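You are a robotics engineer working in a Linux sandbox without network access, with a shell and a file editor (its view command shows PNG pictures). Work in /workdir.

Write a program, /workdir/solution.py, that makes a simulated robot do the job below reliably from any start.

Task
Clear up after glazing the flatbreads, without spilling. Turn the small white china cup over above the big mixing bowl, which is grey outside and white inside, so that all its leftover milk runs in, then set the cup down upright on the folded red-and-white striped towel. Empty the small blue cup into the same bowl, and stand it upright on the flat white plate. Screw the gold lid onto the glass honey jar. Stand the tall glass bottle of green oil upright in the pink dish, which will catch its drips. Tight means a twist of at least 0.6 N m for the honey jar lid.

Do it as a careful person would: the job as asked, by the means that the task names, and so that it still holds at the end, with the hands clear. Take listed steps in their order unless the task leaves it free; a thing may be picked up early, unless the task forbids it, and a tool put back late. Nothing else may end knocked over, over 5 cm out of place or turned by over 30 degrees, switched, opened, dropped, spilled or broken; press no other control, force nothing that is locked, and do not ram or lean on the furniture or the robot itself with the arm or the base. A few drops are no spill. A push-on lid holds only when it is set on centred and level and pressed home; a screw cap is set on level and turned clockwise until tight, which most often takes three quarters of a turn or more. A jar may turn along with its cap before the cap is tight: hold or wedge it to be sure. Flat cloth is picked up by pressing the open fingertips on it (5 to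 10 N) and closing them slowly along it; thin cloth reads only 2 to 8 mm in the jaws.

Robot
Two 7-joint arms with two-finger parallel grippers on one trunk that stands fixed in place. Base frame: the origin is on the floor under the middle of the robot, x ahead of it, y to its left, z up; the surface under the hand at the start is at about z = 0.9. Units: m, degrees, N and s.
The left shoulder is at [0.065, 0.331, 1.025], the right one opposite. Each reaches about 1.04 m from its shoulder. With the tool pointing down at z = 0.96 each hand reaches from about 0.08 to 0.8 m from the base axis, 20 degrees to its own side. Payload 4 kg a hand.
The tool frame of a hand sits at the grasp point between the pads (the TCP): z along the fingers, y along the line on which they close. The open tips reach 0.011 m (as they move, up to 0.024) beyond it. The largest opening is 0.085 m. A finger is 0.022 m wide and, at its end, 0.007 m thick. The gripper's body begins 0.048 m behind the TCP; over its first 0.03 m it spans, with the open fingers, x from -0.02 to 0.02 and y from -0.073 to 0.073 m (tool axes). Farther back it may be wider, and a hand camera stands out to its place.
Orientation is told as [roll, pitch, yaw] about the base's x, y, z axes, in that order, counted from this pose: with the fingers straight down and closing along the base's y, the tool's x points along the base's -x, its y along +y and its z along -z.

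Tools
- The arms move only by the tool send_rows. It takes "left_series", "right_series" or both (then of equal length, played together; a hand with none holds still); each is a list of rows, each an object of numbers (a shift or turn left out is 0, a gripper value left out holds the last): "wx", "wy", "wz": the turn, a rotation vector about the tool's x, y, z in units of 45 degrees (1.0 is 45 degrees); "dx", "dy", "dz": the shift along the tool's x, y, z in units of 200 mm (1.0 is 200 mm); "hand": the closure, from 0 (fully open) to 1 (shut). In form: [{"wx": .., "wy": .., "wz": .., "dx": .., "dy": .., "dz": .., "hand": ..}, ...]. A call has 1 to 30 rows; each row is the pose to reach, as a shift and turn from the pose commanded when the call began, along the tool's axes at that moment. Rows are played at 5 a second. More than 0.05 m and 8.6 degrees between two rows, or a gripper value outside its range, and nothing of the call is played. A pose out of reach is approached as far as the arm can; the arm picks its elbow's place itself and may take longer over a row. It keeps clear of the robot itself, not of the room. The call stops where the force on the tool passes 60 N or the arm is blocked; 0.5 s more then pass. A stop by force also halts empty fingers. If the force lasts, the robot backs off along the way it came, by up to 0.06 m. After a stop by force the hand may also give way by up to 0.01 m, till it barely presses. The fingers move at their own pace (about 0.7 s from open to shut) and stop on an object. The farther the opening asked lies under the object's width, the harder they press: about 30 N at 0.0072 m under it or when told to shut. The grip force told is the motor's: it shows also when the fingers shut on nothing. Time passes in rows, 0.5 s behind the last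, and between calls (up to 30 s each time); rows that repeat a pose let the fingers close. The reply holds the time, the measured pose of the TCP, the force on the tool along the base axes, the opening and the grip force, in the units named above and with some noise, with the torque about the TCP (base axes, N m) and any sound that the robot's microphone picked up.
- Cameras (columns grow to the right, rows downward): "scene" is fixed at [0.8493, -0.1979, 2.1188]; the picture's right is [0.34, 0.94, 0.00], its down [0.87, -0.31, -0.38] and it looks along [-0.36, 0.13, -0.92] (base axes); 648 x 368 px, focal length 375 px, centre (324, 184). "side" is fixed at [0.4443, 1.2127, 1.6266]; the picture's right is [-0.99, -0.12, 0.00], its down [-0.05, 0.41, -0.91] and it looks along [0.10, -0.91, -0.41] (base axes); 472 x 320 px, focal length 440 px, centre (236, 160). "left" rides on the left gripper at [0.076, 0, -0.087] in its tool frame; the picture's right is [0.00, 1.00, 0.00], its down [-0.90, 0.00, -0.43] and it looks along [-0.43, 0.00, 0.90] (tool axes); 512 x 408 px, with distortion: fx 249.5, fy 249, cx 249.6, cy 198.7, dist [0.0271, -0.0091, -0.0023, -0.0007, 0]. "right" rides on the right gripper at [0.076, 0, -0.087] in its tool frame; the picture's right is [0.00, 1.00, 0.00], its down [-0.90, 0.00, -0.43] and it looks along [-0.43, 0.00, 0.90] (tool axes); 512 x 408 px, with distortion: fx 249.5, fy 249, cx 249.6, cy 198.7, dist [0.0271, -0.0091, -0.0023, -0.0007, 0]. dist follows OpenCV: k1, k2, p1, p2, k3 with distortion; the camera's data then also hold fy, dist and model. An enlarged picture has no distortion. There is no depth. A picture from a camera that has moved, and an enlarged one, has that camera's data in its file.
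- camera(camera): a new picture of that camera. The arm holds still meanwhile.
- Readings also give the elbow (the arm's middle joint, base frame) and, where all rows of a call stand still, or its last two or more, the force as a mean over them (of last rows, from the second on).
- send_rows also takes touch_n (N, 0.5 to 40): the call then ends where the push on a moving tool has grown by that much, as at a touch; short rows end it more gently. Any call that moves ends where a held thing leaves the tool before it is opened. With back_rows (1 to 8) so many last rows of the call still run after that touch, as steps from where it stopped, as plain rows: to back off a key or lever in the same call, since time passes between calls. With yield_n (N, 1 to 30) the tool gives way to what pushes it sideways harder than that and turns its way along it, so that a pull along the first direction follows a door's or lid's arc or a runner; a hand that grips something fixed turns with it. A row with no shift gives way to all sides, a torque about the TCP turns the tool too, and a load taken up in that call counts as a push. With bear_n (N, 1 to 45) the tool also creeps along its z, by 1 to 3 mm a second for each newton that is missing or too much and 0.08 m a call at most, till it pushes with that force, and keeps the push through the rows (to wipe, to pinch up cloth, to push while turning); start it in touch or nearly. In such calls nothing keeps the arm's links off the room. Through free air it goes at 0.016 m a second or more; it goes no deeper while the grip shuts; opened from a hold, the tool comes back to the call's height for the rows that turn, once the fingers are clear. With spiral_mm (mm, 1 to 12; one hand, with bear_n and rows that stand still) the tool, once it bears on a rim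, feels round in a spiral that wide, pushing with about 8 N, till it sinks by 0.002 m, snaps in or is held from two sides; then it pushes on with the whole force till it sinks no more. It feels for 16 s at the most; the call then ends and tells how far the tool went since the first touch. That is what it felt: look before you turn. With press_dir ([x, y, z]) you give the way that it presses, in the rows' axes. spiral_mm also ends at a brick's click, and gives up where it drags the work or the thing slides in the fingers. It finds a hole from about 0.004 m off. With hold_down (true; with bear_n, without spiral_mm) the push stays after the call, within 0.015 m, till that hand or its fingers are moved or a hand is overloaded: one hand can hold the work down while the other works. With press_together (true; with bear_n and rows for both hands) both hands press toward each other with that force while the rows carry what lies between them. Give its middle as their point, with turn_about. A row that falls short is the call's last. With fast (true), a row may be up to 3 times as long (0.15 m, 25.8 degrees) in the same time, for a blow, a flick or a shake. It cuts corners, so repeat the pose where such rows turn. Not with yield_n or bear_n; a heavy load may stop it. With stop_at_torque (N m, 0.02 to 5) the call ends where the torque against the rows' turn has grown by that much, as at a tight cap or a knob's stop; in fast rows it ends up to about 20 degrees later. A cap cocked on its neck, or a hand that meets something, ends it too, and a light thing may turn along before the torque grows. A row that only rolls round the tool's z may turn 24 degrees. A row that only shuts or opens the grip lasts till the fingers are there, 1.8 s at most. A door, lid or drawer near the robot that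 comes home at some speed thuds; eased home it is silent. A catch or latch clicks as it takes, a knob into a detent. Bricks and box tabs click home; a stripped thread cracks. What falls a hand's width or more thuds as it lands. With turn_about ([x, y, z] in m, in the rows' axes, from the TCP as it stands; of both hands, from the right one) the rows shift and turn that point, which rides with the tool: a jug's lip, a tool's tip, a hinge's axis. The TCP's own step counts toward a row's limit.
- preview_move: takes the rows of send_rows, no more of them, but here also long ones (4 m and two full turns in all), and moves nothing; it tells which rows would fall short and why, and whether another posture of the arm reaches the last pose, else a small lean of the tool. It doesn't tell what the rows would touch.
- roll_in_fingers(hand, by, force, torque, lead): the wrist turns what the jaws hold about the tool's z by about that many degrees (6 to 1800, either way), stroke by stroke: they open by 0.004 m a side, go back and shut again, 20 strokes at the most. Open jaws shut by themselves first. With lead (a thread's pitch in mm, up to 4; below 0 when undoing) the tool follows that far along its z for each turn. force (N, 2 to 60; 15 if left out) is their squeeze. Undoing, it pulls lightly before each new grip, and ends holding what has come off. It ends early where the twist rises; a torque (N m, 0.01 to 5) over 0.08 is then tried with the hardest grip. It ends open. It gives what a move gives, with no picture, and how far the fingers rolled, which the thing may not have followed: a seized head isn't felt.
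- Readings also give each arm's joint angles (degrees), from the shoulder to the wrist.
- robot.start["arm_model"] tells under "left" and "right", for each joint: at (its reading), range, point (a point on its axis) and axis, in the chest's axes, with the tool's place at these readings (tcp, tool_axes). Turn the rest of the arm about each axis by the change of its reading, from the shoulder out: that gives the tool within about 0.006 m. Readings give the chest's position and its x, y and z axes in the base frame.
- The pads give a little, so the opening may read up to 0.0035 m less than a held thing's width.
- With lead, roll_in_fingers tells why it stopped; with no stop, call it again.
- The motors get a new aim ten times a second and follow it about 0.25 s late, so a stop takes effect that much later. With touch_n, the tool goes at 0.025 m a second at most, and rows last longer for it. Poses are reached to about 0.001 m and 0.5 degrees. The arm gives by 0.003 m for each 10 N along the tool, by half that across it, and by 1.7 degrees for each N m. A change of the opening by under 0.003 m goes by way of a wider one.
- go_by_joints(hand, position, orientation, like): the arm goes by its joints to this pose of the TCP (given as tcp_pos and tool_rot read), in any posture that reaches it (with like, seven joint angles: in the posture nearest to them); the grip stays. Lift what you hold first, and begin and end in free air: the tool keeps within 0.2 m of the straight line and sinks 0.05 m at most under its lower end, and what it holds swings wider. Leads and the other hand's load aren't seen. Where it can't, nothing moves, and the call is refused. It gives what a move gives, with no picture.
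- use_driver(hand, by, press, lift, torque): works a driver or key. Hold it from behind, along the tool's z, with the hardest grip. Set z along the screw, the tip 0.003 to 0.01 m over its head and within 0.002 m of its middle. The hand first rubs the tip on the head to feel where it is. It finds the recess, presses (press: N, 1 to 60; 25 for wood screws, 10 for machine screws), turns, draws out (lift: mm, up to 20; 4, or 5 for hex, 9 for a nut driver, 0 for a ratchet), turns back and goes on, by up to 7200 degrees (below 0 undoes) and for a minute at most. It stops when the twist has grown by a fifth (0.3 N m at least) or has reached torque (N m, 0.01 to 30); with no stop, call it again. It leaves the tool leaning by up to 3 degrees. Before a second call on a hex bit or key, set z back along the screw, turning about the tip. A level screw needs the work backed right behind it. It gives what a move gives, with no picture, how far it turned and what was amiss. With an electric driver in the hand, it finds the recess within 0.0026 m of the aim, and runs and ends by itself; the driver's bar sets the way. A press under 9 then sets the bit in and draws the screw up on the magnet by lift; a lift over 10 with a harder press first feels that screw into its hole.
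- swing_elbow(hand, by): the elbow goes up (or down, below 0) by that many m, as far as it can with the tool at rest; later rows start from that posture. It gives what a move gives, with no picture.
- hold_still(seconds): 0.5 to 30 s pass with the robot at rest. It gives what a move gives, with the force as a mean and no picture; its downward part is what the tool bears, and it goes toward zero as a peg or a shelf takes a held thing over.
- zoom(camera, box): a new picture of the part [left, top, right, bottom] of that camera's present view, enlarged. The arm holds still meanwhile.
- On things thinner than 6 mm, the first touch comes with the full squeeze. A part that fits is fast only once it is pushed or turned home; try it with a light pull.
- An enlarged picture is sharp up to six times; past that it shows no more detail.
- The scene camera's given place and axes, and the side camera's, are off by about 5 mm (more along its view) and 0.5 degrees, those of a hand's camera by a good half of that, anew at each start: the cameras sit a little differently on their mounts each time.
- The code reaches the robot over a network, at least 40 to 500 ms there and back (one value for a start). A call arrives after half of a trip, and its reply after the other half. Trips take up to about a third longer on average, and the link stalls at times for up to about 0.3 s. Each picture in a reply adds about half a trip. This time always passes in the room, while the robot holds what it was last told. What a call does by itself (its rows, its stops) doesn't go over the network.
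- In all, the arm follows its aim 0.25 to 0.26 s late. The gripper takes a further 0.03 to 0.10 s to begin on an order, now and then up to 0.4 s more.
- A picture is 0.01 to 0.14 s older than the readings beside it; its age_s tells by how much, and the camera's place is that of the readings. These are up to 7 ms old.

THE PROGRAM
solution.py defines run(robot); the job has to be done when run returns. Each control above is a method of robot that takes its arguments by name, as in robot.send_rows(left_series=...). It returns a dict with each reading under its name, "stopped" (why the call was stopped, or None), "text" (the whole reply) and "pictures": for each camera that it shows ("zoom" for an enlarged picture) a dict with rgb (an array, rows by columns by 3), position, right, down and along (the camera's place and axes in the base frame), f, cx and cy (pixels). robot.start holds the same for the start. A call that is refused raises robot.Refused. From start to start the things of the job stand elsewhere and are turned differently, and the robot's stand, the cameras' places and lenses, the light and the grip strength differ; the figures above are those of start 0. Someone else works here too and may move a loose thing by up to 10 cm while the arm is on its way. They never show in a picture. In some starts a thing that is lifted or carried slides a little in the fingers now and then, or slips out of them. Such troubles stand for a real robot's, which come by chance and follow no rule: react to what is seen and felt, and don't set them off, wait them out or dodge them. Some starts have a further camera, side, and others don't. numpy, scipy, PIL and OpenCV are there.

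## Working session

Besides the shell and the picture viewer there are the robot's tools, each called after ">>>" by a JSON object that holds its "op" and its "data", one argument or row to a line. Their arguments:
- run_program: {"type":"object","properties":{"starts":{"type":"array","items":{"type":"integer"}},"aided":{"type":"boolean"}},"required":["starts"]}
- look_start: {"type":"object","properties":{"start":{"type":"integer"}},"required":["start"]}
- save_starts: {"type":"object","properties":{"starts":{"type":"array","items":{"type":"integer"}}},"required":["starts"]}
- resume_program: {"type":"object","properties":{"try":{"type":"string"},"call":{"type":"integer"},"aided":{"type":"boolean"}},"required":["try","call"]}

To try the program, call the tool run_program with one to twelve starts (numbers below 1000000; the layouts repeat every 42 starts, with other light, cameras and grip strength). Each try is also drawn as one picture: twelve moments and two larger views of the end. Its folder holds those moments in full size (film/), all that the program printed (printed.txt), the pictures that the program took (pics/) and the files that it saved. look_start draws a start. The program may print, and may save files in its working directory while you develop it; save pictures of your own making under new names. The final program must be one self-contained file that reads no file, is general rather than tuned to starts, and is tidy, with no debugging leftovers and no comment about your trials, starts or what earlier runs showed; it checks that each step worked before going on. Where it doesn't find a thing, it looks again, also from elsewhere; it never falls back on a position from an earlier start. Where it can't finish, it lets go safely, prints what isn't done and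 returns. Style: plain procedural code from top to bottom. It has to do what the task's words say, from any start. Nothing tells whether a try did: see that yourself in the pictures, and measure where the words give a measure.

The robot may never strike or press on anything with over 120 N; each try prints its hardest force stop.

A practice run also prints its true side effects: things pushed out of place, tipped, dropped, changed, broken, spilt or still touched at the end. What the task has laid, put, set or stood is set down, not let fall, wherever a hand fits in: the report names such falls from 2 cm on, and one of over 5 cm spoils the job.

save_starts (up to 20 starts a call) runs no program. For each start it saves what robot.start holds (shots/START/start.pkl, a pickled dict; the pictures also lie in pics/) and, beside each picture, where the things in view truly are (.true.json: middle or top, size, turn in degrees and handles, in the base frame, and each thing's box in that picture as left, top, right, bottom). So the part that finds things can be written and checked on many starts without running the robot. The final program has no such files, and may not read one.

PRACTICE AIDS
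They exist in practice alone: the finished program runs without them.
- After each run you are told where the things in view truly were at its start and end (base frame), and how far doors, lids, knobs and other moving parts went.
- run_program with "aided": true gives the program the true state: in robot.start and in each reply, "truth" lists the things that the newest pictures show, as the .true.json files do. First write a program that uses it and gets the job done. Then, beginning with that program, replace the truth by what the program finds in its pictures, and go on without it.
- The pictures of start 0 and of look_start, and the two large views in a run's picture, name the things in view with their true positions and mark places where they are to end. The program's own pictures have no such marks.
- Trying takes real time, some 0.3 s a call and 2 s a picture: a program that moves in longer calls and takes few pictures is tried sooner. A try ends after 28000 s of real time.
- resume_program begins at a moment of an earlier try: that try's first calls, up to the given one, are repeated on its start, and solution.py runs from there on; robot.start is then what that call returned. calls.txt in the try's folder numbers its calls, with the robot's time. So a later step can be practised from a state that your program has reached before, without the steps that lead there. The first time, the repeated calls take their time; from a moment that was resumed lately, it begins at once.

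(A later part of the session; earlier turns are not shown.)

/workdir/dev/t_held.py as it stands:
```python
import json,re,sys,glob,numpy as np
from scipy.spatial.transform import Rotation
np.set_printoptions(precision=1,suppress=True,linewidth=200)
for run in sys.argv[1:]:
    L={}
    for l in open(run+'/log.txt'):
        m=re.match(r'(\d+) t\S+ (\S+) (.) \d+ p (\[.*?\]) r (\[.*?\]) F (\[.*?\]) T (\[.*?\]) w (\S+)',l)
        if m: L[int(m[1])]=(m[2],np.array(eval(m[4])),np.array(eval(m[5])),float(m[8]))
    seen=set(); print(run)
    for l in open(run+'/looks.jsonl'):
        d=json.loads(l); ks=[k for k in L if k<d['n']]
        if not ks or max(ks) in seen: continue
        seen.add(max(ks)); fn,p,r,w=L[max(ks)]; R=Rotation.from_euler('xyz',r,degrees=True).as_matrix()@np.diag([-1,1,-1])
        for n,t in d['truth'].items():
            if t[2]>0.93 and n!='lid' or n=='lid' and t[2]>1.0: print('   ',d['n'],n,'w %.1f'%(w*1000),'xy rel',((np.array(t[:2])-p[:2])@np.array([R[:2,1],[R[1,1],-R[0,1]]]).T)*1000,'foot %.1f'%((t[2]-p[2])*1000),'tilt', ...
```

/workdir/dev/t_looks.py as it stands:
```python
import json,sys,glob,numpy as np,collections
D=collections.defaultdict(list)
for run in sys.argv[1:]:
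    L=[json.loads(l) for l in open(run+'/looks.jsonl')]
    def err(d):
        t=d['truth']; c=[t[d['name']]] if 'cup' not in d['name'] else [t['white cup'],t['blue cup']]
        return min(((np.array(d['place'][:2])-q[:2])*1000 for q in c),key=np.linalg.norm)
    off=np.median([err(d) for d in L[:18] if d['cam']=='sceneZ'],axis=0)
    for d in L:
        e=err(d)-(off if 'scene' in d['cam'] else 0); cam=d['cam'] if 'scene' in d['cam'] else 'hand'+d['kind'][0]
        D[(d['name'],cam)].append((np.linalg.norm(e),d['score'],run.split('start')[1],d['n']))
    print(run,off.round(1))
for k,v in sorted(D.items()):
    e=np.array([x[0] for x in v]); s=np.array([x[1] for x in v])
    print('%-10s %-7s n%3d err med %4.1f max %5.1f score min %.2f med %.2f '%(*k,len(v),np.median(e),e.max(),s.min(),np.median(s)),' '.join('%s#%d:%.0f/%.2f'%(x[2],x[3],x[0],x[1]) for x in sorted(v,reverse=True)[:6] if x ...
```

View /workdir/runs/013_start3/film.png

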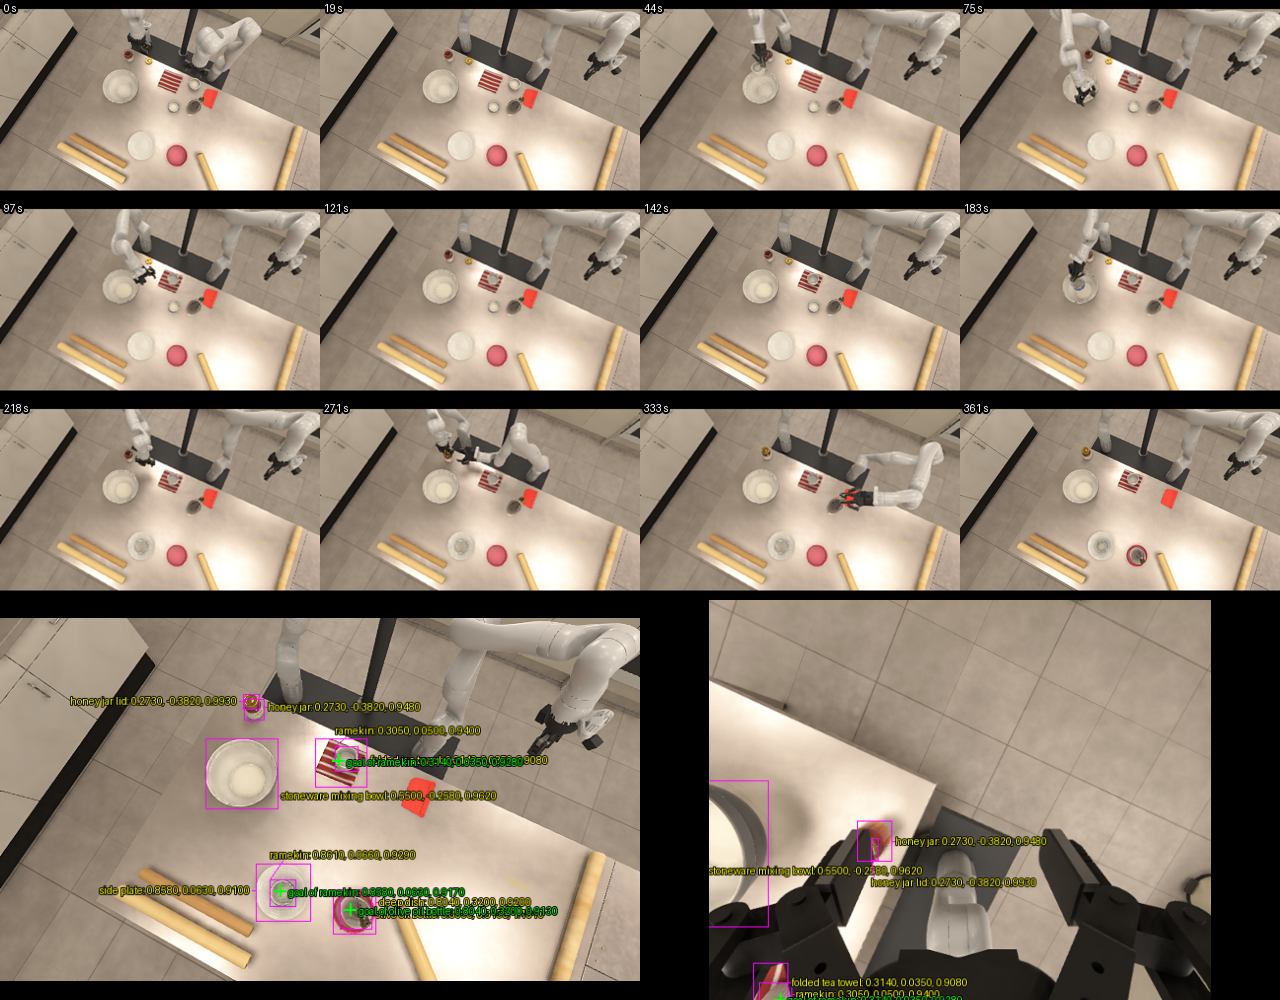

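```bash
cd /workdir; sed -n 1,75p runs/013_start3/log.txt | cut -c1-260
```

```text
1 t8.3 draw_back/go_to_posture l 0 p [0.1674, 0.5562, 1.3086] r [0.2, 17.9, -114.9] F [0.9, 0.0, -0.3] T [-0.02, 0.0, 0.0] w 0.0851 q [-60, -15, 2, 72, 1, 105, -2] 
2 t16.6 draw_back/go_to_posture r 0 p [0.167, -0.5563, 1.3081] r [0.1, 18.0, 115.0] F [0.3, -1.1, 1.1] T [-0.01, 0.0, -0.01] w 0.0853 q [-61, -15, 2, 72, 1, 105, -2] 
   look spot dish scene 3 err [-5.   8.3] score 0.94 off 447
   look spot dish sceneZ 4 err [-3.3  8.4] score 0.98 off 0
   look spot bowl scene 3 err [-3.5  5.9] score 0.75 off 187
   look spot bowl sceneZ 5 err [-2.8  8.3] score 0.84 off 0
   look spot towel scene 3 err [ 1.4 11.4] score 0.86 off 362
   look spot towel sceneZ 6 err [-2.9  9. ] score 0.96 off 0
   look spot plate scene 3 err [-3.8  9.5] score 0.77 off 264
   look spot plate sceneZ 7 err [-3.2  8.5] score 0.85 off 0
   look spot bottle scene 3 err [-11.1   9.9] score 0.65 off 423
   look spot bottle sceneZ 8 err [-13.5  10.6] score 0.67 off 0
   look spot jar scene 3 err [-4.1  9.1] score 0.75 off 447
   look spot jar sceneZ 9 err [-4.6  8.4] score 0.70 off 0
   look spot lid scene 3 err [-2.6  7.4] score 0.77 off 427
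   look spot lid sceneZ 10 err [-6.3  7.7] score 0.91 off 0
   look spot white cup scene 3 err [247.7 -50.5] score 0.74 off 502
   look spot white cup sceneZ 11 err [-4.1  9.7] score 0.84 off 0
   look spot blue cup scene 3 err [12.7 17.5] score 0.74 off 293
   look spot blue cup sceneZ 12 err [-2.3  9. ] score 0.90 off 0
   look spot white cup sceneZ 14 err [-4.5 10.1] score 0.81 off 0
   look spot towel sceneZ 15 err [0.3 8. ] score 0.95 off 0
   look spot bowl sceneZ 16 err [-3.1  8.3] score 0.81 off 0
   look spot bottle sceneZ 17 err [-13.6  10.4] score 0.68 off 0
18 t24.1 go_to_posture/go_to_posture r 0 p [0.522, -0.3274, 1.1947] r [18.8, 20.7, -149.2] F [0.3, -0.5, 0.1] T [0.03, -0.01, 0.0] w 0.0853 q [-25, 3, -32, 84, 11, 68, 18] 
19 t26.7 go_to_posture/go_to_posture r 0 p [0.2825, 0.2109, 1.132] r [34.0, 31.5, -49.3] F [0.0, 0.1, 0.4] T [-0.01, 0.0, 0.02] w 0.0853 q [14, 20, -63, 95, 20, 31, 39] 
20 t29.4 travel/go_to_posture r 0 p [0.2501, 0.1579, 1.0094] r [0.3, 55.1, -59.7] F [0.1, -0.8, 0.4] T [-0.01, 0.0, -0.01] w 0.0853 q [-4, 63, -90, 106, 33, 34, 39] 
== ENTER white cup right cost 249 [  0.281   0.182   1.006 120.     55.      0.   ] [0.001 0.039 0.006]
   look spot white cup right 21 err [-5.2 -1.1] score 0.70 off 0
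22 t30.9 run/clear_cup r 3 p [0.223, 0.1907, 0.9787] r [0.3, 55.0, -59.7] F [-0.9, 0.1, -0.7] T [0.0, 0.02, -0.02] w 0.0337 q [2, 63, -83, 107, 35, 26, 36] 
23 t32.9 run/clear_cup r 7 p [0.2238, 0.1913, 0.9491] r [0.2, 55.1, -59.8] F [0.6, 0.4, 0.1] T [-0.02, 0.02, 0.01] w 0.0337 q [3, 65, -80, 108, 37, 22, 37] 
24 t34.0 grip/set_fingers r 1 p [0.2241, 0.1912, 0.9494] r [0.4, 55.0, -59.8] F [0.5, 0.0, 1.3] T [0.03, -0.09, -0.02] w 0.0091 q [3, 64, -80, 108, 37, 22, 37] 
25 t37.5 run/clear_cup r 14 p [0.2244, 0.1905, 1.1138] r [-0.1, 55.0, -60.1] F [0.3, 1.2, -2.6] T [-0.11, 0.06, 0.02] w 0.0087 q [0, 54, -96, 95, 27, 42, 34] 
26 t43.8 run/clear_cup r 28 p [0.4223, -0.2873, 1.1127] r [-0.1, 55.2, -150.0] F [0.7, 0.7, -2.0] T [0.04, 0.07, -0.02] w 0.0066 q [-114, 40, -128, 131, 28, 23, 3] 
   look spot bowl right 27 err [-0.  -2.8] score 0.62 off 0
28 t45.9 run/clear_cup r 6 p [0.5251, -0.2296, 1.1137] r [0.1, 55.0, -150.0] F [-0.7, -0.5, -2.5] T [0.01, 0.1, -0.01] w 0.0066 q [-88, 25, -105, 122, 26, 13, 1] 
29 t52.5 run/clear_cup r 30 p [0.5768, -0.2885, 1.164] r [-112.8, -77.1, 167.5] F [-0.8, -0.6, -1.7] T [-0.1, -0.03, -0.01] w 0.0066 q [-76, 74, -93, 111, -38, 22, -56] 
30 t55.6 run/clear_cup r 0 p [0.5769, -0.2885, 1.1636] r [-112.3, -77.0, 166.9] F [0.4, 0.5, -2.1] T [-0.13, -0.03, 0.03] w 0.0066 q [-76, 74, -93, 111, -38, 22, -56] 
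31 t61.0 run/clear_cup r 24 p [0.5116, -0.2598, 1.1129] r [-0.5, 55.1, -100.3] F [-0.1, 0.0, -1.2] T [-0.02, 0.1, -0.02] w 0.0053 q [-61, 72, -114, 90, 33, 71, 42] 
32 t63.8 run/clear_cup r 11 p [0.3473, -0.1219, 1.1126] r [-0.4, 54.9, -64.4] F [0.3, 0.3, -2.2] T [-0.07, 0.04, 0.02] w 0.0048 q [-43, 72, -118, 99, 25, 75, 47] 
   look spot towel right 33 err [-8.5 -1.9] score 0.40 off 0
34 t68.5 run/clear_cup r 20 p [0.2807, 0.0131, 0.9873] r [0.0, 55.1, -64.0] F [-0.4, 0.5, -1.2] T [-0.05, 0.05, -0.01] w 0.0048 q [-28, 71, -99, 119, 38, 41, 40] 
!!!! Trying to empty the white cup into the bowl and stand it on the towel: the white cup has slipped.
35 t69.7 release/set_fingers r 1 p [0.2809, 0.0132, 0.9866] r [0.0, 55.1, -63.9] F [0.6, -0.6, 0.8] T [0.02, 0.0, -0.01] w 0.0342 q [-28, 71, -99, 119, 38, 40, 40] 
36 t71.1 run/clear_off r 4 p [0.2817, 0.0135, 1.0578] r [0.1, 55.0, -63.9] F [-0.7, 0.0, -0.5] T [0.0, 0.0, 0.02] w 0.0342 q [-29, 66, -107, 112, 31, 48, 38] 
37 t72.2 clear_off/set_fingers r 1 p [0.2816, 0.0137, 1.0575] r [0.0, 55.1, -64.0] F [-0.3, -0.5, -0.9] T [0.02, -0.03, 0.04] w 0.0853 q [-29, 66, -107, 112, 31, 48, 38] 
38 t74.8 travel/go_to_posture r 0 p [0.6296, -0.1241, 1.1337] r [21.4, 25.5, -94.2] F [0.3, 0.2, -0.8] T [0.0, 0.04, 0.01] w 0.0853 q [-27, 36, -74, 73, 33, 61, 40] 
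39 t77.4 go_to_posture/go_to_posture r 0 p [0.4844, -0.5051, 1.1933] r [15.1, 10.9, -168.7] F [0.2, -0.3, -0.3] T [0.0, -0.02, -0.02] w 0.0853 q [-45, 10, -36, 73, 16, 83, 21] 
40 t79.8 go_to_posture/go_to_posture r 0 p [0.166, -0.5559, 1.3079] r [-0.4, 18.0, 114.6] F [0.3, 0.2, -0.4] T [-0.01, 0.0, 0.02] w 0.0853 q [-64, -15, 1, 72, 0, 105, -1] 
   MOVED white cup [0.375, -0.087, 1.075] -> [0.304, 0.05, 0.94] tilt 0
   look spot white cup sceneZ 42 err [-51.3 115.7] score 0.17 off 173
   look spot white cup scene 41 err [-7.3 10.3] score 0.68 off 377
   look spot white cup sceneZ 43 err [-9.8  8. ] score 0.85 off 0
   look spot towel sceneZ 44 err [-2.6  9.8] score 0.60 off 4
   look spot bowl sceneZ 45 err [-3.1  8.2] score 0.81 off 0
   look spot bottle sceneZ 46 err [-12.9  11.9] score 0.68 off 5
47 t85.5 travel/go_to_posture r 0 p [0.5373, -0.1682, 1.2982] r [21.2, 34.6, -108.7] F [-0.3, -0.6, 0.3] T [0.0, 0.06, -0.02] w 0.0853 q [-49, 10, -71, 69, -3, 70, 47] 
48 t88.2 travel/go_to_posture r 0 p [0.3493, 0.0148, 1.009] r [-0.3, 54.9, -75.3] F [0.0, 0.9, -0.7] T [0.03, -0.02, -0.03] w 0.0853 q [-32, 50, -81, 114, -3, 32, 74] 
== ENTER white cup right cost 32 [3.100e-01 1.000e-02 1.006e+00 1.050e+02 5.500e+01 0.000e+00] [ 0.001 -0.039  0.006]
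   look spot white cup right 49 err [-3.   7.6] score 0.66 off 4
50 t89.7 run/clear_cup r 3 p [0.3423, 0.0545, 0.9794] r [0.3, 55.0, -74.6] F [-0.1, 0.1, -0.3] T [-0.02, 0.0, -0.02] w 0.0342 q [-24, 53, -76, 115, -2, 24, 74] 
51 t91.6 run/clear_cup r 7 p [0.3433, 0.055, 0.9596] r [0.3, 54.9, -74.6] F [-0.3, 0.9, 0.0] T [-0.03, 0.03, -0.01] w 0.0342 q [-23, 55, -74, 116, 0, 22, 74] {'stopped': "stopped in row 7 (right hand): the force on the tool changed by as much as was asked; the
!!!! Trying to empty the white cup into the bowl and stand it on the towel: the fingers came down on the white cup.
52 t93.0 run/clear_off r 4 p [0.3425, 0.0545, 1.0291] r [0.5, 54.9, -74.5] F [-0.4, 0.1, -0.3] T [0.01, 0.0, 0.02] w 0.0342 q [-26, 48, -81, 111, -4, 31, 70] 
53 t94.2 clear_off/set_fingers r 1 p [0.3425, 0.0545, 1.0293] r [0.4, 54.9, -74.6] F [-0.6, -0.5, 0.8] T [0.02, 0.0, -0.01] w 0.085 q [-26, 48, -81, 111, -4, 31, 70] 
54 t97.0 travel/go_to_posture r 0 p [0.4492, -0.0768, 1.116] r [-18.0, 23.2, -137.0] F [0.2, 0.3, -0.6] T [0.04, 0.0, -0.02] w 0.085 q [-13, 13, -37, 88, -19, 67, 30] 
55 t100.1 travel/go_to_posture r 0 p [0.1659, -0.5561, 1.3087] r [0.0, 17.9, 115.1] F [0.0, -0.6, 0.2] T [0.01, 0.02, -0.02] w 0.085 q [-62, -15, 2, 72, 1, 105, -1] 
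   look spot white cup sceneZ 57 err [-10.7   8.3] score 0.83 off 1
   look spot towel sceneZ 58 err [-1.1 10.5] score 0.61 off 4
   look spot bowl sceneZ 59 err [-3.1  8.4] score 0.82 off 0
   look spot bottle sceneZ 60 err [-13.   11.2] score 0.68 off 4
61 t104.3 travel/go_to_posture r 0 p [0.4435, -0.0876, 1.1228] r [-34.9, 27.7, -146.2] F [0.3, -0.1, 0.8] T [-0.02, 0.0, 0.02] w 0.085 q [-30, 16, -44, 94, -34, 68, 42] 
62 t107.3 travel/go_to_posture r 0 p [0.294, -0.0096, 1.0088] r [0.1, 55.0, -59.8] F [0.0, -0.7, 0.3] T [-0.02, -0.01, -0.02] w 0.085 q [-32, 51, -80, 113, -6, 45, 86] 
== ENTER white cup right cost 33 [3.250e-01 1.500e-02 1.006e+00 1.200e+02 5.500e+01 0.000e+00] [0.001 0.039 0.006]
   look spot white cup right 63 err [-2.1 11.6] score 0.66 off 0
```

```bash
cd /workdir; for s in 3 12; do echo "== $s"; awk '/ENTER lid/{f=1} f{print} /ENTER (bottle|dish)/{if(f) exit}' runs/013_start$s/log.txt | cut -c1-215 | tail -32; done
```

```text
== 3
144 t249.5 close_jar/screw r 8 p [0.2855, -0.3578, 1.0077] r [0.1, 0.4, -154.9] F [0.6, -0.5, 12.2] T [-0.15, 0.02, 0.06] w 0.0592 q [-133, 12, -131, 121, -171, -67, -158] 
145 t250.9 screw/set_fingers r 1 p [0.2854, -0.3579, 1.0077] r [0.1, 0.3, -154.9] F [0.1, -0.4, 0.1] T [0.01, -0.02, -0.02] w 0.0801 q [-132, 12, -131, 121, -170, -67, -158] 
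146 t256.1 close_jar/screw r 23 p [0.2835, -0.3584, 1.0027] r [0.1, 0.9, 24.8] F [-0.7, 0.6, -0.2] T [-0.02, -0.01, 0.0] w 0.0801 q [-78, 43, -119, 121, -144, -86, -28] 
147 t257.8 grip/set_fingers r 1 p [0.2834, -0.3581, 1.0031] r [0.1, 0.9, 24.9] F [-0.4, -1.2, 0.7] T [-0.01, 0.01, 0.0] w 0.0593 q [-78, 43, -119, 121, -144, -86, -28] 
148 t259.0 close_jar/screw r 3 p [0.2836, -0.3578, 1.0027] r [0.1, 0.8, 5.3] F [0.1, -0.5, 14.3] T [-0.01, 0.09, 0.15] w 0.0593 q [-83, 38, -117, 121, -147, -81, -40] 
149 t263.2 go_to_posture/go_to_posture l 0 p [0.588, 0.4207, 1.3294] r [3.0, 58.6, -164.5] F [0.4, -0.8, -0.3] T [0.0, 0.02, -0.01] w 0.0851 q [-22, -5, -12, 86, 2, 40, -6] 
REFUSED go_by_joints {'hand': 'left', 'position': [0.5081578634183549, -0.11649984564634797, 1.4132713073321748], 'orientation': [141.45922002357457, 77.14768741016734, -85.58436862651929], 'like': [23.1044221057852
150 t266.8 travel/go_to_posture l 0 p [0.3968, -0.0215, 1.5744] r [-123.3, 64.8, 18.8] F [0.4, -0.8, 0.0] T [-0.03, -0.02, 0.0] w 0.0851 q [19, -17, -21, 92, 5, 1, 10] 
151 t271.2 travel/go_to_posture l 0 p [0.2603, -0.2607, 1.0025] r [0.5, 80.1, 104.3] F [0.2, 0.3, -0.2] T [0.0, 0.0, 0.02] w 0.0851 q [65, 37, -1, 130, 10, -67, -2] 
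== ENTER jar left cost 28 [  0.259  -0.261   1.003 -76.     80.      0.   ] [0. 0. 0.]
152 t271.9 hold_jar/set_fingers l 1 p [0.26, -0.2605, 1.0025] r [0.4, 80.2, 104.3] F [-0.1, -0.4, 0.6] T [0.0, -0.02, 0.0] w 0.0851 q [66, 37, -1, 130, 10, -68, -2] 
153 t277.5 close_jar/hold_jar l 25 p [0.2835, -0.3528, 0.9469] r [0.4, 80.2, 104.2] F [-0.4, -0.4, 0.0] T [-0.03, -0.01, 0.01] w 0.0851 q [67, 49, -2, 113, 8, -62, -1] 
154 t280.0 grip/set_fingers l 1 p [0.2835, -0.3524, 0.9468] r [0.3, 80.2, 104.2] F [2.3, 1.3, 0.2] T [0.31, 0.0, -0.05] w 0.0694 q [68, 49, -1, 113, 8, -63, -2] 
155 t282.7 close_jar/screw r 29 p [0.2828, -0.3576, 1.0027] r [0.3, 0.9, -15.7] F [-0.3, 0.0, 0.4] T [0.05, 0.01, -0.07] w 0.0593 q [-90, 32, -116, 121, -151, -77, -53] {'stopped': 'stopped in row 7 (right hand): th
156 t284.1 close_jar/screw r 16 p [0.2831, -0.3571, 1.0027] r [0.3, 0.8, -18.4] F [-1.5, 0.5, 0.7] T [0.05, -0.01, -0.09] w 0.0593 q [-91, 32, -115, 121, -152, -76, -54] {'stopped': 'stopped in row 4 (right hand): t
157 t285.2 release/set_fingers l 1 p [0.2829, -0.3519, 0.9467] r [0.4, 80.2, 101.3] F [0.1, 0.1, -0.4] T [0.01, 0.01, 0.04] w 0.0847 q [66, 49, -1, 112, 14, -62, -3] 
158 t287.2 run/close_jar l 7 p [0.2658, -0.2589, 1.0019] r [0.3, 80.1, 101.3] F [-0.8, 0.6, 0.1] T [-0.01, 0.04, 0.03] w 0.0847 q [61, 37, -2, 130, 17, -67, -3] 
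159 t293.5 travel/go_to_posture l 0 p [0.4608, -0.0737, 1.6864] r [-171.6, 57.2, -31.2] F [-0.5, 0.0, 0.3] T [0.03, 0.01, 0.0] w 0.0847 q [40, 1, -8, 76, -18, -20, 27] 
160 t297.5 go_to_posture/go_to_posture l 0 p [0.5865, 0.3675, 1.4673] r [-14.0, 70.6, 167.0] F [-0.7, -1.4, 0.3] T [-0.01, 0.0, -0.01] w 0.0847 q [-8, -7, -1, 74, -8, 43, 13] 
161 t301.4 go_to_posture/go_to_posture l 0 p [0.1671, 0.5563, 1.3082] r [0.0, 18.1, -115.1] F [0.9, -0.7, 0.2] T [-0.02, 0.02, -0.01] w 0.0847 q [-62, -15, 1, 72, 1, 105, -1] 
162 t302.4 release/set_fingers r 1 p [0.2831, -0.3571, 1.0022] r [0.5, 0.7, -18.1] F [0.1, -0.5, -2.2] T [0.06, -0.05, 0.01] w 0.0848 q [-91, 32, -116, 121, -152, -76, -54] 
163 t304.0 run/close_jar r 5 p [0.2831, -0.3575, 1.084] r [0.3, 0.8, -18.0] F [0.7, 0.3, 0.1] T [0.02, -0.02, 0.01] w 0.0848 q [-94, 31, -124, 108, -156, -91, -52] 
164 t304.8 clear_off/set_fingers r 1 p [0.2829, -0.3573, 1.0835] r [0.2, 0.9, -18.0] F [-0.3, 1.3, -0.9] T [-0.01, 0.01, 0.01] w 0.0848 q [-94, 31, -124, 108, -156, -91, -52] 
165 t310.5 go_to_posture/go_to_posture r 0 p [0.6663, -0.5238, 1.399] r [-85.4, -21.3, 78.2] F [0.0, 0.1, -0.2] T [0.0, -0.05, -0.03] w 0.0848 q [-78, 8, -60, 90, -80, 8, -24] 
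166 t316.2 go_to_posture/go_to_posture r 0 p [0.1663, -0.5559, 1.3084] r [0.1, 18.1, 114.9] F [-0.5, -0.7, 0.6] T [0.02, -0.03, 0.01] w 0.0848 q [-63, -15, 1, 72, 1, 105, -1] 
   MOVED jar [0.283, -0.356, 0.948] -> [0.273, -0.382, 0.948] tilt 0
   MOVED lid [0.277, -0.279, 1.065] -> [0.273, -0.382, 0.993] tilt 0
   look spot bottle sceneZ 168 err [-13.6  10.3] score 0.69 off 0
   look spot dish sceneZ 169 err [-3.   8.5] score 0.97 off 1
170 t319.9 go_to_posture/go_to_posture l 0 p [0.4026, 0.501, 1.1686] r [17.2, 11.5, 176.5] F [0.0, -0.5, -1.1] T [0.01, 0.04, -0.02] w 0.0847 q [-77, 16, -49, 74, -9, 95, 34] 
171 t322.9 go_to_posture/go_to_posture l 0 p [0.4118, 0.395, 1.3079] r [-0.4, 69.8, 109.5] F [-0.5, -0.3, -0.7] T [-0.01, 0.0, -0.03] w 0.0847 q [-96, 45, -98, 77, -22, 87, 73] 
== ENTER bottle left cost 34 [  0.412   0.395   1.308 -70.     70.      0.   ] [0. 0. 0.]
== 12
96 t188.4 close_jar/set_lid_on r 13 p [0.3938, -0.1261, 1.0247] r [0.2, -0.1, -129.9] F [-0.5, -0.1, 0.4] T [-0.02, -0.01, -0.03] w 0.0588 q [-17, 49, -100, 94, 48, 94, -32] 
97 t189.6 close_jar/set_lid_on r 0 p [0.3939, -0.1261, 1.0251] r [0.2, 0.0, -129.9] F [0.0, -0.9, 0.3] T [-0.01, -0.01, 0.04] w 0.0588 q [-17, 49, -100, 94, 48, 94, -32] 
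98 t190.5 close_jar/set_lid_on r 1 p [0.3926, -0.1265, 1.025] r [0.2, 0.0, -129.9] F [-0.1, -0.2, 0.1] T [0.01, 0.01, 0.01] w 0.0588 q [-18, 49, -100, 94, 48, 94, -32] 
99 t192.5 set_lid_on/lower r 6 p [0.3917, -0.1246, 1.0103] r [0.3, -0.1, -129.9] F [0.6, -0.1, -0.7] T [-0.02, -0.03, 0.01] w 0.0588 q [-17, 50, -99, 96, 49, 93, -33] {'stopped': "stopped in row 6 (right hand): the 
100 t196.6 close_jar/screw r 17 p [0.392, -0.1247, 1.0088] r [0.2, -0.3, 100.6] F [-2.1, -0.9, 11.3] T [-0.01, 0.18, 0.05] w 0.0588 q [-11, 23, -59, 97, 21, 72, -132] 
101 t198.3 screw/set_fingers r 1 p [0.392, -0.1247, 1.0088] r [0.3, -0.3, 100.6] F [0.5, -0.4, -0.6] T [-0.02, 0.01, -0.02] w 0.0803 q [-11, 23, -59, 97, 20, 72, -132] 
102 t203.6 close_jar/screw r 23 p [0.3923, -0.1257, 1.0042] r [-0.1, 0.1, -79.5] F [-0.2, 0.0, 0.7] T [-0.02, -0.01, 0.04] w 0.0803 q [-16, 55, -104, 97, 53, 97, 13] 
103 t205.4 grip/set_fingers r 1 p [0.3926, -0.1259, 1.0045] r [-0.2, -0.1, -79.6] F [-1.2, -0.8, 2.4] T [0.01, 0.08, 0.02] w 0.0586 q [-16, 55, -104, 97, 53, 97, 13] 
104 t209.7 close_jar/screw r 18 p [0.3937, -0.1247, 1.0032] r [-0.2, 0.0, 140.2] F [-1.5, -2.2, 13.6] T [-0.08, 0.1, 0.09] w 0.0586 q [-13, 25, -63, 97, 24, 72, -96] 
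105 t213.6 travel/go_to_posture l 0 p [0.4426, 0.2592, 1.4498] r [39.7, 40.0, -117.9] F [0.0, 1.5, -0.1] T [-0.03, 0.02, -0.07] w 0.0851 q [-28, -14, -37, 61, 9, 79, -56] 
106 t221.0 travel/go_to_posture l 0 p [0.2939, -0.1316, 1.0026] r [-1.2, 80.2, -177.0] F [-0.6, -0.2, -0.5] T [-0.01, 0.02, 0.03] w 0.0851 q [83, 50, -25, 97, 84, 105, -148] 
== ENTER jar left cost 61 [ 0.294 -0.132  1.003  4.    80.     0.   ] [0. 0. 0.]
107 t221.9 hold_jar/set_fingers l 1 p [0.2941, -0.1314, 1.003] r [-1.0, 80.1, -176.8] F [0.3, -0.4, -0.2] T [0.01, 0.02, -0.01] w 0.0851 q [83, 50, -25, 97, 84, 105, -148] 
108 t227.6 close_jar/hold_jar l 25 p [0.3881, -0.1257, 0.9478] r [-1.1, 80.2, -176.8] F [0.1, -0.2, -0.9] T [-0.02, -0.01, 0.01] w 0.0851 q [77, 54, -16, 99, 91, 93, -153] 
109 t229.4 grip/set_fingers l 1 p [0.3872, -0.1264, 0.948] r [-0.8, 80.2, -176.9] F [-0.7, -3.2, -0.9] T [-0.03, -0.04, 0.05] w 0.068 q [77, 54, -16, 100, 91, 93, -153] 
110 t232.4 close_jar/screw r 17 p [0.3946, -0.1228, 1.0028] r [-0.4, 0.0, 117.4] F [1.0, 2.4, -0.1] T [0.04, -0.01, -0.09] w 0.0585 q [-8, 22, -55, 97, 20, 70, -114] {'stopped': 'stopped in row 7 (right hand): the t
111 t233.9 close_jar/screw r 16 p [0.3943, -0.1231, 1.0027] r [-0.3, 0.2, 114.2] F [-0.7, 0.2, 1.0] T [0.0, -0.01, -0.05] w 0.0585 q [-7, 22, -54, 97, 19, 70, -117] {'stopped': 'stopped in row 4 (right hand): the to
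112 t235.0 release/set_fingers l 1 p [0.3873, -0.1259, 0.948] r [-0.6, 79.8, -179.8] F [-0.2, 0.6, 0.0] T [0.0, 0.01, -0.03] w 0.085 q [76, 53, -16, 103, 94, 91, -154] 
113 t237.1 run/close_jar l 7 p [0.2947, -0.1263, 1.0035] r [-0.4, 79.8, -179.7] F [-0.3, 0.1, -0.5] T [0.0, -0.04, 0.0] w 0.085 q [85, 47, -20, 102, 84, 99, -150] 
114 t241.1 go_to_posture/go_to_posture l 0 p [0.3698, 0.3481, 1.1372] r [-19.4, 32.9, -119.2] F [0.4, -0.2, -0.2] T [0.0, 0.0, 0.03] w 0.085 q [22, 8, -7, 93, 32, 100, -96] 
115 t244.9 go_to_posture/go_to_posture l 0 p [0.2368, 0.3834, 1.308] r [29.2, 8.6, -95.2] F [-0.5, -0.4, -0.6] T [0.02, 0.02, 0.0] w 0.085 q [-46, -31, 1, 84, -18, 101, -44] 
116 t247.9 travel/go_to_posture l 0 p [0.1668, 0.557, 1.3077] r [0.2, 17.9, -114.8] F [-0.2, -0.2, -0.5] T [0.0, -0.03, -0.01] w 0.085 q [-62, -15, 2, 72, 1, 105, -1] 
117 t249.2 release/set_fingers r 1 p [0.3941, -0.1229, 1.0029] r [-0.3, 0.2, 114.4] F [-0.1, 0.0, 0.4] T [0.02, 0.0, 0.0] w 0.0855 q [-7, 22, -54, 97, 19, 70, -117] 
118 t250.9 run/close_jar r 5 p [0.3932, -0.1249, 1.082] r [-0.2, 0.2, 114.4] F [0.4, 0.3, -0.2] T [0.05, -0.01, 0.0] w 0.0855 q [-9, 18, -56, 86, 15, 83, -113] 
119 t251.8 clear_off/set_fingers r 1 p [0.3937, -0.1245, 1.0819] r [-0.1, 0.2, 114.4] F [0.0, 0.2, 0.1] T [-0.02, 0.03, 0.03] w 0.0855 q [-9, 18, -56, 86, 15, 83, -113] 
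120 t258.4 travel/go_to_posture r 0 p [0.166, -0.5563, 1.3079] r [0.1, 18.2, 114.8] F [-0.3, 0.9, -0.5] T [-0.02, 0.0, -0.02] w 0.0855 q [-62, -15, 1, 72, 1, 105, -1] 
   MOVED jar [0.391, -0.127, 0.948] -> [0.381, -0.13, 0.948] tilt 0
   look spot bottle sceneZ 122 err [-1.2 -5.5] score 0.68 off 1
   look spot dish sceneZ 123 err [ 1.3 -4. ] score 0.97 off 1
124 t263.7 travel/go_to_posture l 0 p [0.3967, 0.3032, 1.4349] r [-19.4, 36.7, 135.4] F [0.3, -0.1, 0.6] T [0.04, -0.01, 0.01] w 0.085 q [3, -10, 7, 53, -11, 98, 37] 
125 t268.5 travel/go_to_posture l 0 p [0.4043, 0.4992, 1.3079] r [-1.5, 86.1, 118.3] F [0.9, 0.0, -0.2] T [-0.02, 0.03, -0.01] w 0.085 q [71, -46, 97, 82, -40, 89, 89] 
== ENTER bottle left cost 45 [  0.404   0.5     1.308 -60.     86.      0.   ] [0. 0. 0.]
```

```bash
cd /workdir; for s in 0 3 8 12 17 21 30 39; do echo "== $s"; awk '/ENTER jar/{f=1} f{print} /ENTER (bottle|dish)/{if(f) exit}' runs/013_start$s/log.txt | grep -E "release|MOVED jar|grip/" | cut -c1-175; done; grep -h "stopped" runs/013_start3/log.txt | cut -c150-900 | sort | uniq | head
```

```text
== 0
111 t244.9 grip/set_fingers l 1 p [0.4174, -0.5391, 0.949] r [-1.2, 80.0, 119.1] F [-0.7, -0.4, 1.8] T [0.05, 0.02, 0.1] w 0.0693 q [66, 68, -12, 59, -25, -31, 32] 
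114 t255.1 release/set_fingers l 1 p [0.4187, -0.5389, 0.9487] r [0.1, 80.2, 117.0] F [0.6, -0.1, -0.3] T [-0.05, 0.01, 0.04] w 0.0851 q [63, 68, -16, 60, -16, -30, 27] 
119 t268.8 release/set_fingers r 1 p [0.4197, -0.5444, 0.9964] r [-0.4, 0.8, 66.2] F [0.6, 0.3, -0.3] T [0.02, -0.01, 0.0] w 0.085 q [-52, 20, -29, 94, 11, 68, -94] 
== 3
154 t280.0 grip/set_fingers l 1 p [0.2835, -0.3524, 0.9468] r [0.3, 80.2, 104.2] F [2.3, 1.3, 0.2] T [0.31, 0.0, -0.05] w 0.0694 q [68, 49, -1, 113, 8, -63, -2] 
157 t285.2 release/set_fingers l 1 p [0.2829, -0.3519, 0.9467] r [0.4, 80.2, 101.3] F [0.1, 0.1, -0.4] T [0.01, 0.01, 0.04] w 0.0847 q [66, 49, -1, 112, 14, -62, -3] 
162 t302.4 release/set_fingers r 1 p [0.2831, -0.3571, 1.0022] r [0.5, 0.7, -18.1] F [0.1, -0.5, -2.2] T [0.06, -0.05, 0.01] w 0.0848 q [-91, 32, -116, 121, -152, -76, -54] 
   MOVED jar [0.283, -0.356, 0.948] -> [0.273, -0.382, 0.948] tilt 0
== 8
113 t219.5 grip/set_fingers l 1 p [0.4492, -0.4642, 0.9483] r [-0.1, 80.1, 112.1] F [-0.6, -0.2, 0.6] T [-0.05, 0.03, -0.03] w 0.0681 q [60, 61, -3, 76, 9, -37, -4] 
116 t225.7 release/set_fingers l 1 p [0.4493, -0.4652, 0.9485] r [0.3, 79.9, 109.2] F [0.3, -0.8, -0.3] T [0.0, 0.04, -0.01] w 0.0852 q [57, 61, -5, 75, 17, -36, -7] 
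121 t239.2 release/set_fingers r 1 p [0.4524, -0.4699, 0.9983] r [0.0, -0.8, 68.4] F [-0.2, 0.9, -0.9] T [-0.01, 0.03, 0.01] w 0.0852 q [-19, 17, 2, 95, -1, 68, -90] 
== 12
109 t229.4 grip/set_fingers l 1 p [0.3872, -0.1264, 0.948] r [-0.8, 80.2, -176.9] F [-0.7, -3.2, -0.9] T [-0.03, -0.04, 0.05] w 0.068 q [77, 54, -16, 100, 91, 93, -153] 
112 t235.0 release/set_fingers l 1 p [0.3873, -0.1259, 0.948] r [-0.6, 79.8, -179.8] F [-0.2, 0.6, 0.0] T [0.0, 0.01, -0.03] w 0.085 q [76, 53, -16, 103, 94, 91, -154] 
117 t249.2 release/set_fingers r 1 p [0.3941, -0.1229, 1.0029] r [-0.3, 0.2, 114.4] F [-0.1, 0.0, 0.4] T [0.02, 0.0, 0.0] w 0.0855 q [-7, 22, -54, 97, 19, 70, -117] 
   MOVED jar [0.391, -0.127, 0.948] -> [0.381, -0.13, 0.948] tilt 0
== 17
113 t235.4 grip/set_fingers l 1 p [0.3677, -0.5296, 0.9491] r [0.7, 79.9, 120.8] F [-0.6, 0.1, 0.6] T [0.0, -0.03, 0.11] w 0.0672 q [74, 64, -4, 67, -28, -35, 24] 
116 t243.2 release/set_fingers l 1 p [0.3682, -0.5302, 0.9486] r [0.5, 80.0, 117.2] F [-0.2, 0.1, -0.2] T [0.01, 0.01, 0.01] w 0.0856 q [71, 64, -6, 68, -20, -34, 20] 
123 t262.7 release/set_fingers r 1 p [0.4206, -0.6751, 0.9954] r [0.2, -0.5, 50.9] F [-0.5, 0.0, -0.4] T [-0.01, -0.04, 0.01] w 0.0851 q [-34, 28, 16, 79, -8, 74, -78] 
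== 21
108 t215.2 grip/set_fingers l 1 p [0.3175, -0.4171, 0.9483] r [0.5, 80.3, 120.6] F [-1.4, -0.6, 2.2] T [0.16, -0.01, -0.02] w 0.0685 q [60, 58, -28, 96, 158, 60, -147] 
112 t226.3 grip/set_fingers r 1 p [0.322, -0.4223, 1.0074] r [0.1, 0.4, -151.6] F [-0.1, 0.5, 2.9] T [0.03, 0.03, -0.06] w 0.0581 q [-81, 0, -60, 114, 0, 66, 50] 
114 t228.8 release/set_fingers l 1 p [0.3187, -0.4165, 0.9483] r [0.0, 80.1, 116.8] F [0.3, -0.1, -0.3] T [-0.02, 0.04, 0.0] w 0.0851 q [58, 58, -29, 97, 163, 58, -148] 
119 t244.5 release/set_fingers r 1 p [0.3226, -0.422, 1.0074] r [0.3, 0.4, -154.8] F [0.6, -0.3, -1.1] T [0.0, 0.02, -0.02] w 0.0853 q [-80, 0, -59, 114, 0, 65, 46] 
== 30
112 t248.9 grip/set_fingers l 1 p [0.57, -0.4276, 0.948] r [0.9, 79.9, 96.8] F [-0.8, 2.2, 1.6] T [-0.02, 0.01, 0.11] w 0.0692 q [41, 70, -8, 52, -107, 40, 129] 
115 t256.7 release/set_fingers l 1 p [0.569, -0.4269, 0.9477] r [-0.4, 80.0, 92.4] F [-0.1, -0.5, -0.6] T [0.0, -0.03, 0.02] w 0.0851 q [40, 72, -6, 49, -102, 43, 124] 
120 t271.6 release/set_fingers r 1 p [0.5691, -0.4323, 0.997] r [0.0, 0.3, 85.4] F [-1.0, 0.6, 1.1] T [0.04, 0.02, -0.03] w 0.0851 q [-11, 31, 0, 74, 0, 75, -83] 
== 39
106 t205.2 grip/set_fingers l 1 p [0.3383, -0.3897, 0.9474] r [-0.1, 80.1, 64.2] F [3.8, 0.3, -0.6] T [0.16, -0.15, -0.01] w 0.0694 q [54, 63, 13, 70, -106, 75, 131] 
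109 t210.9 release/set_fingers l 1 p [0.338, -0.3888, 0.9478] r [-0.2, 80.0, 60.7] F [-0.4, -1.1, 0.1] T [-0.01, 0.0, -0.02] w 0.0852 q [53, 65, 13, 66, -103, 78, 128] 
113 t222.2 release/set_fingers r 1 p [0.3348, -0.3951, 1.0048] r [0.3, 0.6, 72.5] F [-0.2, -0.5, 0.8] T [0.03, -0.02, 0.03] w 0.0855 q [-67, 2, -55, 114, 2, 66, -96] 
 22, 74] {'stopped': "stopped in row 7 (right hand): the force on the tool changed by as much as was asked; the commanded pose now lies on the row's line, as far along as the tool got", 'stopped in row 7 (right hand)': "the force on the tool changed by as much as was asked; the commanded pose now lies on the row's line, as far along as the tool got"}
 57, 36, 14, -16] {'stopped': "stopped in row 6 (right hand): the force on the tool changed by as much as was asked; the commanded pose now lies on the row's line, as far along as the tool got", 'stopped in row 6 (right hand)': "the force on the tool changed by as much as was asked; the commanded pose now lies on the row's line, as far along as the tool got"}
 74, -16, 22, 47] {'stopped': "stopped in row 18 (left hand): the force on the tool changed by as much as was asked; the commanded pose now lies on the row's line, as far along as the tool got", 'stopped in row 18 (left hand)': "the force on the tool changed by as much as was asked; the commanded pose now lies on the row's line, as far along as the tool got"}
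, 12, 82] {'stopped': "stopped in row 7 (right hand): the force on the tool changed by as much as was asked; the commanded pose now lies on the row's line, as far along as the tool got", 'stopped in row 7 (right hand)': "the force on the tool changed by as much as was asked; the commanded pose now lies on the row's line, as far along as the tool got"}
0, -139, -98, 26] {'stopped': "stopped in row 6 (right hand): the force on the tool changed by as much as was asked; the commanded pose now lies on the row's line, as far along as the tool got", 'stopped in row 6 (right hand)': "the force on the tool changed by as much as was asked; the commanded pose now lies on the row's line, as far along as the tool got"}
121, -152, -76, -54] {'stopped': 'stopped in row 4 (right hand): the torque grew by the amount asked; the commanded pose is now the measured one', 'stopped in row 4 (right hand)': 'the torque grew by the amount asked; the commanded pose is now the measured one'}
21, -151, -77, -53] {'stopped': 'stopped in row 7 (right hand): the torque grew by the amount asked; the commanded pose is now the measured one', 'stopped in row 7 (right hand)': 'the torque grew by the amount asked; the commanded pose is now the measured one'}
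4, 33, 86] {'stopped': "stopped in row 7 (right hand): the force on the tool changed by as much as was asked; the commanded pose now lies on the row's line, as far along as the tool got", 'stopped in row 7 (right hand)': "the force on the tool changed by as much as was asked; the commanded pose now lies on the row's line, as far along as the tool got"}
```

```bash
cd /workdir; python3 dev/t_held.py runs/013_start{0,3,8,12,17,21,30,39} | grep -E "runs|cup|lid"; python3 dev/t_looks.py runs/013_start{0,3,8,12,17,21,30,39}
```

```text
runs/013_start0
    28 white cup w 9.2 xy rel [-39.1  -6.2] foot -52.4 tilt 2
    34 white cup w 9.2 xy rel [-39.5  -6.5] foot -51.7 tilt 2
    59 blue cup w 9.3 xy rel [-38.9  -6.8] foot -52.6 tilt 1
    66 blue cup w 9.3 xy rel [-38.8  -6.4] foot -51.7 tilt 1
    94 lid w 59.4 xy rel [ 0.2 -0.2] foot -21.1 tilt 0
runs/013_start3
    27 white cup w 6.6 xy rel [ 40.7 -13. ] foot -64.7 tilt 8
    33 white cup w 4.8 xy rel [ 40.2 -19.3] foot -74.6 tilt 14
    99 blue cup w 8.0 xy rel [-38.9  -8.5] foot -56.0 tilt 3
    106 blue cup w 6.6 xy rel [-39.4  -9.8] foot -58.6 tilt 4
    136 lid w 59.2 xy rel [-0.2  1.2] foot -21.4 tilt 0
runs/013_start8
    29 white cup w 9.3 xy rel [-39.5  -6.8] foot -52.0 tilt 2
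    36 white cup w 7.4 xy rel [-38.8 -11.9] foot -60.8 tilt 8
    60 blue cup w 6.3 xy rel [-40.5 -11. ] foot -63.2 tilt 5
    67 blue cup w 6.3 xy rel [-41.  -10.8] foot -62.9 tilt 6
    95 lid w 58.8 xy rel [-0.   1.8] foot -20.8 tilt 0
runs/013_start12
    27 white cup w 9.2 xy rel [39.4 -7.5] foot -52.4 tilt 2
    33 white cup w 9.2 xy rel [39.8 -7.1] foot -52.1 tilt 2
    57 blue cup w 8.8 xy rel [39.9 -7.6] foot -53.5 tilt 3
    64 blue cup w 8.8 xy rel [39.6 -7.4] foot -52.7 tilt 2
    93 lid w 58.8 xy rel [-0.4  2.2] foot -22.3 tilt 0
    122 lid w 85.5 xy rel [-311.4  261.9] foot -249.9 tilt 0
    127 lid w 85.0 xy rel [ 399.  -563.3] foot -250.3 tilt 0
    133 lid w 85.0 xy rel [471.  601.8] foot -249.8 tilt 0
    138 lid w 85.0 xy rel [ 398.2 -564.3] foot -249.8 tilt 0
    144 lid w 85.0 xy rel [470.7 602.1] foot -249.8 tilt 0
    149 lid w 85.0 xy rel [ 470.4 -486. ] foot -250.1 tilt 0
    154 lid w 30.1 xy rel [ 470.8 -360.9] foot -236.8 tilt 0
    156 lid w 30.1 xy rel [660.7 354.8] foot -236.2 tilt 0
    168 lid w 84.6 xy rel [471.1 602.1] foot -250.2 tilt 0
runs/013_start17
    28 white cup w 9.2 xy rel [38.8 -5.3] foot -52.6 tilt 2
    35 white cup w 7.9 xy rel [ 39.5 -12.2] foot -59.7 tilt 8
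    58 blue cup w 9.1 xy rel [-39.7  -7. ] foot -52.5 tilt 2
    65 blue cup w 8.2 xy rel [-41.3  -9.8] foot -56.3 tilt 4
    93 lid w 58.4 xy rel [ 0.3 -0.6] foot -20.0 tilt 1
runs/013_start21
    28 white cup w 9.1 xy rel [-38.4  -7.1] foot -52.4 tilt 2
    35 white cup w 7.4 xy rel [-39.4 -11.3] foot -58.9 tilt 6
    58 blue cup w 8.7 xy rel [-40.1  -7.9] foot -52.2 tilt 2
    65 blue cup w 8.7 xy rel [-40.5  -7.1] foot -51.8 tilt 2
    94 lid w 58.3 xy rel [-0.2 -0.5] foot -21.3 tilt 0
runs/013_start30
    26 white cup w 9.1 xy rel [-39.7  -6.5] foot -51.9 tilt 2
    33 white cup w 9.1 xy rel [-39.2  -6.7] foot -52.8 tilt 2
    60 blue cup w 9.3 xy rel [38.3 -7.2] foot -53.4 tilt 2
    66 blue cup w 9.3 xy rel [38.8 -6.7] foot -52.9 tilt 2
    94 lid w 59.7 xy rel [-0.2 -0.1] foot -20.6 tilt 0
    125 lid w 85.1 xy rel [-371.5 -121.5] foot -248.6 tilt 0
    128 lid w 85.1 xy rel [ 758.4 -423.1] foot 58.3 tilt 0
    138 lid w 85.3 xy rel [801.3 804.4] foot -249.8 tilt 0
    143 lid w 85.3 xy rel [ 484.3 -701. ] foot -249.0 tilt 0
    148 lid w 29.5 xy rel [ 486.7 -572.7] foot -235.6 tilt 0
    150 lid w 29.5 xy rel [883.7 109.6] foot -236.5 tilt 0
    161 lid w 85.5 xy rel [805.2 799.8] foot -249.5 tilt 0
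    169 lid w 60.1 xy rel [782. 299.] foot 68.6 tilt 0
    176 lid w 59.8 xy rel [802.8 803.4] foot -249.2 tilt 0
runs/013_start39
    27 white cup w 9.1 xy rel [-39.4  -6.8] foot -51.1 tilt 1
    34 white cup w 9.1 xy rel [-40.2  -6.9] foot -51.9 tilt 1
    59 blue cup w 9.4 xy rel [38.9 -6.3] foot -52.7 tilt 2
    65 blue cup w 8.5 xy rel [40.2 -9.2] foot -57.1 tilt 5
    93 lid w 59.4 xy rel [-0.1  0.7] foot -21.3 tilt 0
runs/013_start0 [-2.2  6.7]
runs/013_start3 [-3.3  8.5]
runs/013_start8 [ 1.7 10.3]
runs/013_start12 [ 7.1 -3.1]
runs/013_start17 [7.5 3.7]
runs/013_start21 [ 1.  -2.7]
runs/013_start30 [ 5.7 -1.5]
runs/013_start39 [-0.4 16.1]
blue cup   hands   n 16 err med  3.8 max   5.6 score min 0.73 med 0.77  
blue cup   scene   n  8 err med 16.3 max  25.1 score min 0.67 med 0.77  0#4:25/0.71 17#4:23/0.79 12#4:19/0.77 3#3:18/0.74 39#4:14/0.67
blue cup   sceneZ  n 16 err med  2.5 max   4.6 score min 0.78 med 0.86  
bottle     hands   n 12 err med 16.1 max 119.1 score min 0.39 med 0.46  3#173:119/0.49 17#148:21/0.39 12#127:19/0.45 12#138:18/0.45 12#149:18/0.45 8#130:17/0.53
bottle     scene   n  8 err med  8.5 max  15.7 score min 0.62 med 0.66  21#4:16/0.66 0#4:13/0.62 12#4:9/0.70 8#4:9/0.62
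bottle     sceneZ  n 67 err med  9.7 max  17.8 score min 0.51 med 0.68  21#146:18/0.67 21#50:17/0.70 21#9:17/0.69 21#124:17/0.71 21#18:17/0.71 21#79:16/0.70
bowl       hands   n 16 err med  7.2 max  12.5 score min 0.56 med 0.61  17#58:12/0.61 8#60:12/0.64 8#29:11/0.57 3#99:11/0.62 17#28:10/0.59 30#26:9/0.60
bowl       scene   n  8 err med  3.2 max   4.7 score min 0.68 med 0.75  
bowl       sceneZ  n 27 err med  2.2 max   7.5 score min 0.76 med 0.82  
dish       hands   n  8 err med  3.8 max   6.4 score min 0.43 med 0.59  17#174:6/0.45 8#194:3/0.45
dish       scene   n  8 err med  4.5 max   9.4 score min 0.80 med 0.93  17#4:9/0.96
dish       sceneZ  n 58 err med  4.3 max   9.6 score min 0.30 med 0.90  17#153:10/0.96 17#169:9/0.81 17#144:9/0.96 17#167:9/0.81 17#5:9/0.97
jar        handf   n  8 err med  2.5 max   5.5 score min 0.98 med 0.98  
jar        hands   n  8 err med  2.3 max   5.9 score min 0.77 med 0.83  
jar        scene   n  8 err med  4.9 max  13.2 score min 0.66 med 0.77  8#4:13/0.72 39#4:11/0.66 17#4:8/0.73
jar        sceneZ  n 16 err med  3.3 max   9.8 score min 0.69 med 0.74  8#10:10/0.69
lid        handf   n 16 err med  2.3 max   6.3 score min 0.96 med 0.98  
lid        hands   n  8 err med  2.6 max   5.1 score min 0.84 med 0.92  
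lid        scene   n  8 err med  3.5 max 767.6 score min 0.45 med 0.82  17#4:768/0.45
lid        sceneZ  n 16 err med  2.7 max   7.2 score min 0.84 med 0.93  
plate      hands   n 16 err med 33.7 max 104.4 score min 0.39 med 0.59  17#65:104/0.43 39#65:102/0.48 0#66:96/0.39 8#67:79/0.60 12#64:76/0.54 21#65:71/0.48
plate      scene   n  8 err med  2.5 max   5.7 score min 0.63 med 0.76  
plate      sceneZ  n 16 err med  2.1 max   6.1 score min 0.80 med 0.83  
towel      hands   n 15 err med  8.7 max 126.5 score min 0.09 med 0.40  17#35:126/0.13 39#34:123/0.13 21#35:116/0.14 12#33:46/0.45 0#34:16/0.11 12#40:9/0.43
towel      scene   n  8 err med  3.5 max   7.7 score min 0.68 med 0.80  
towel      sceneZ  n 19 err med  3.8 max   7.9 score min 0.60 med 0.93  
white cup  hands   n 18 err med  4.0 max  11.7 score min 0.64 med 0.71  3#63:12/0.66 3#49:8/0.66
white cup  scene   n  9 err med  5.8 max  23.4 score min 0.67 med 0.77  17#4:23/0.79 12#4:19/0.77 3#3:18/0.74
white cup  sceneZ  n 20 err med  3.6 max 117.5 score min 0.17 med 0.81  3#42:117/0.17
```

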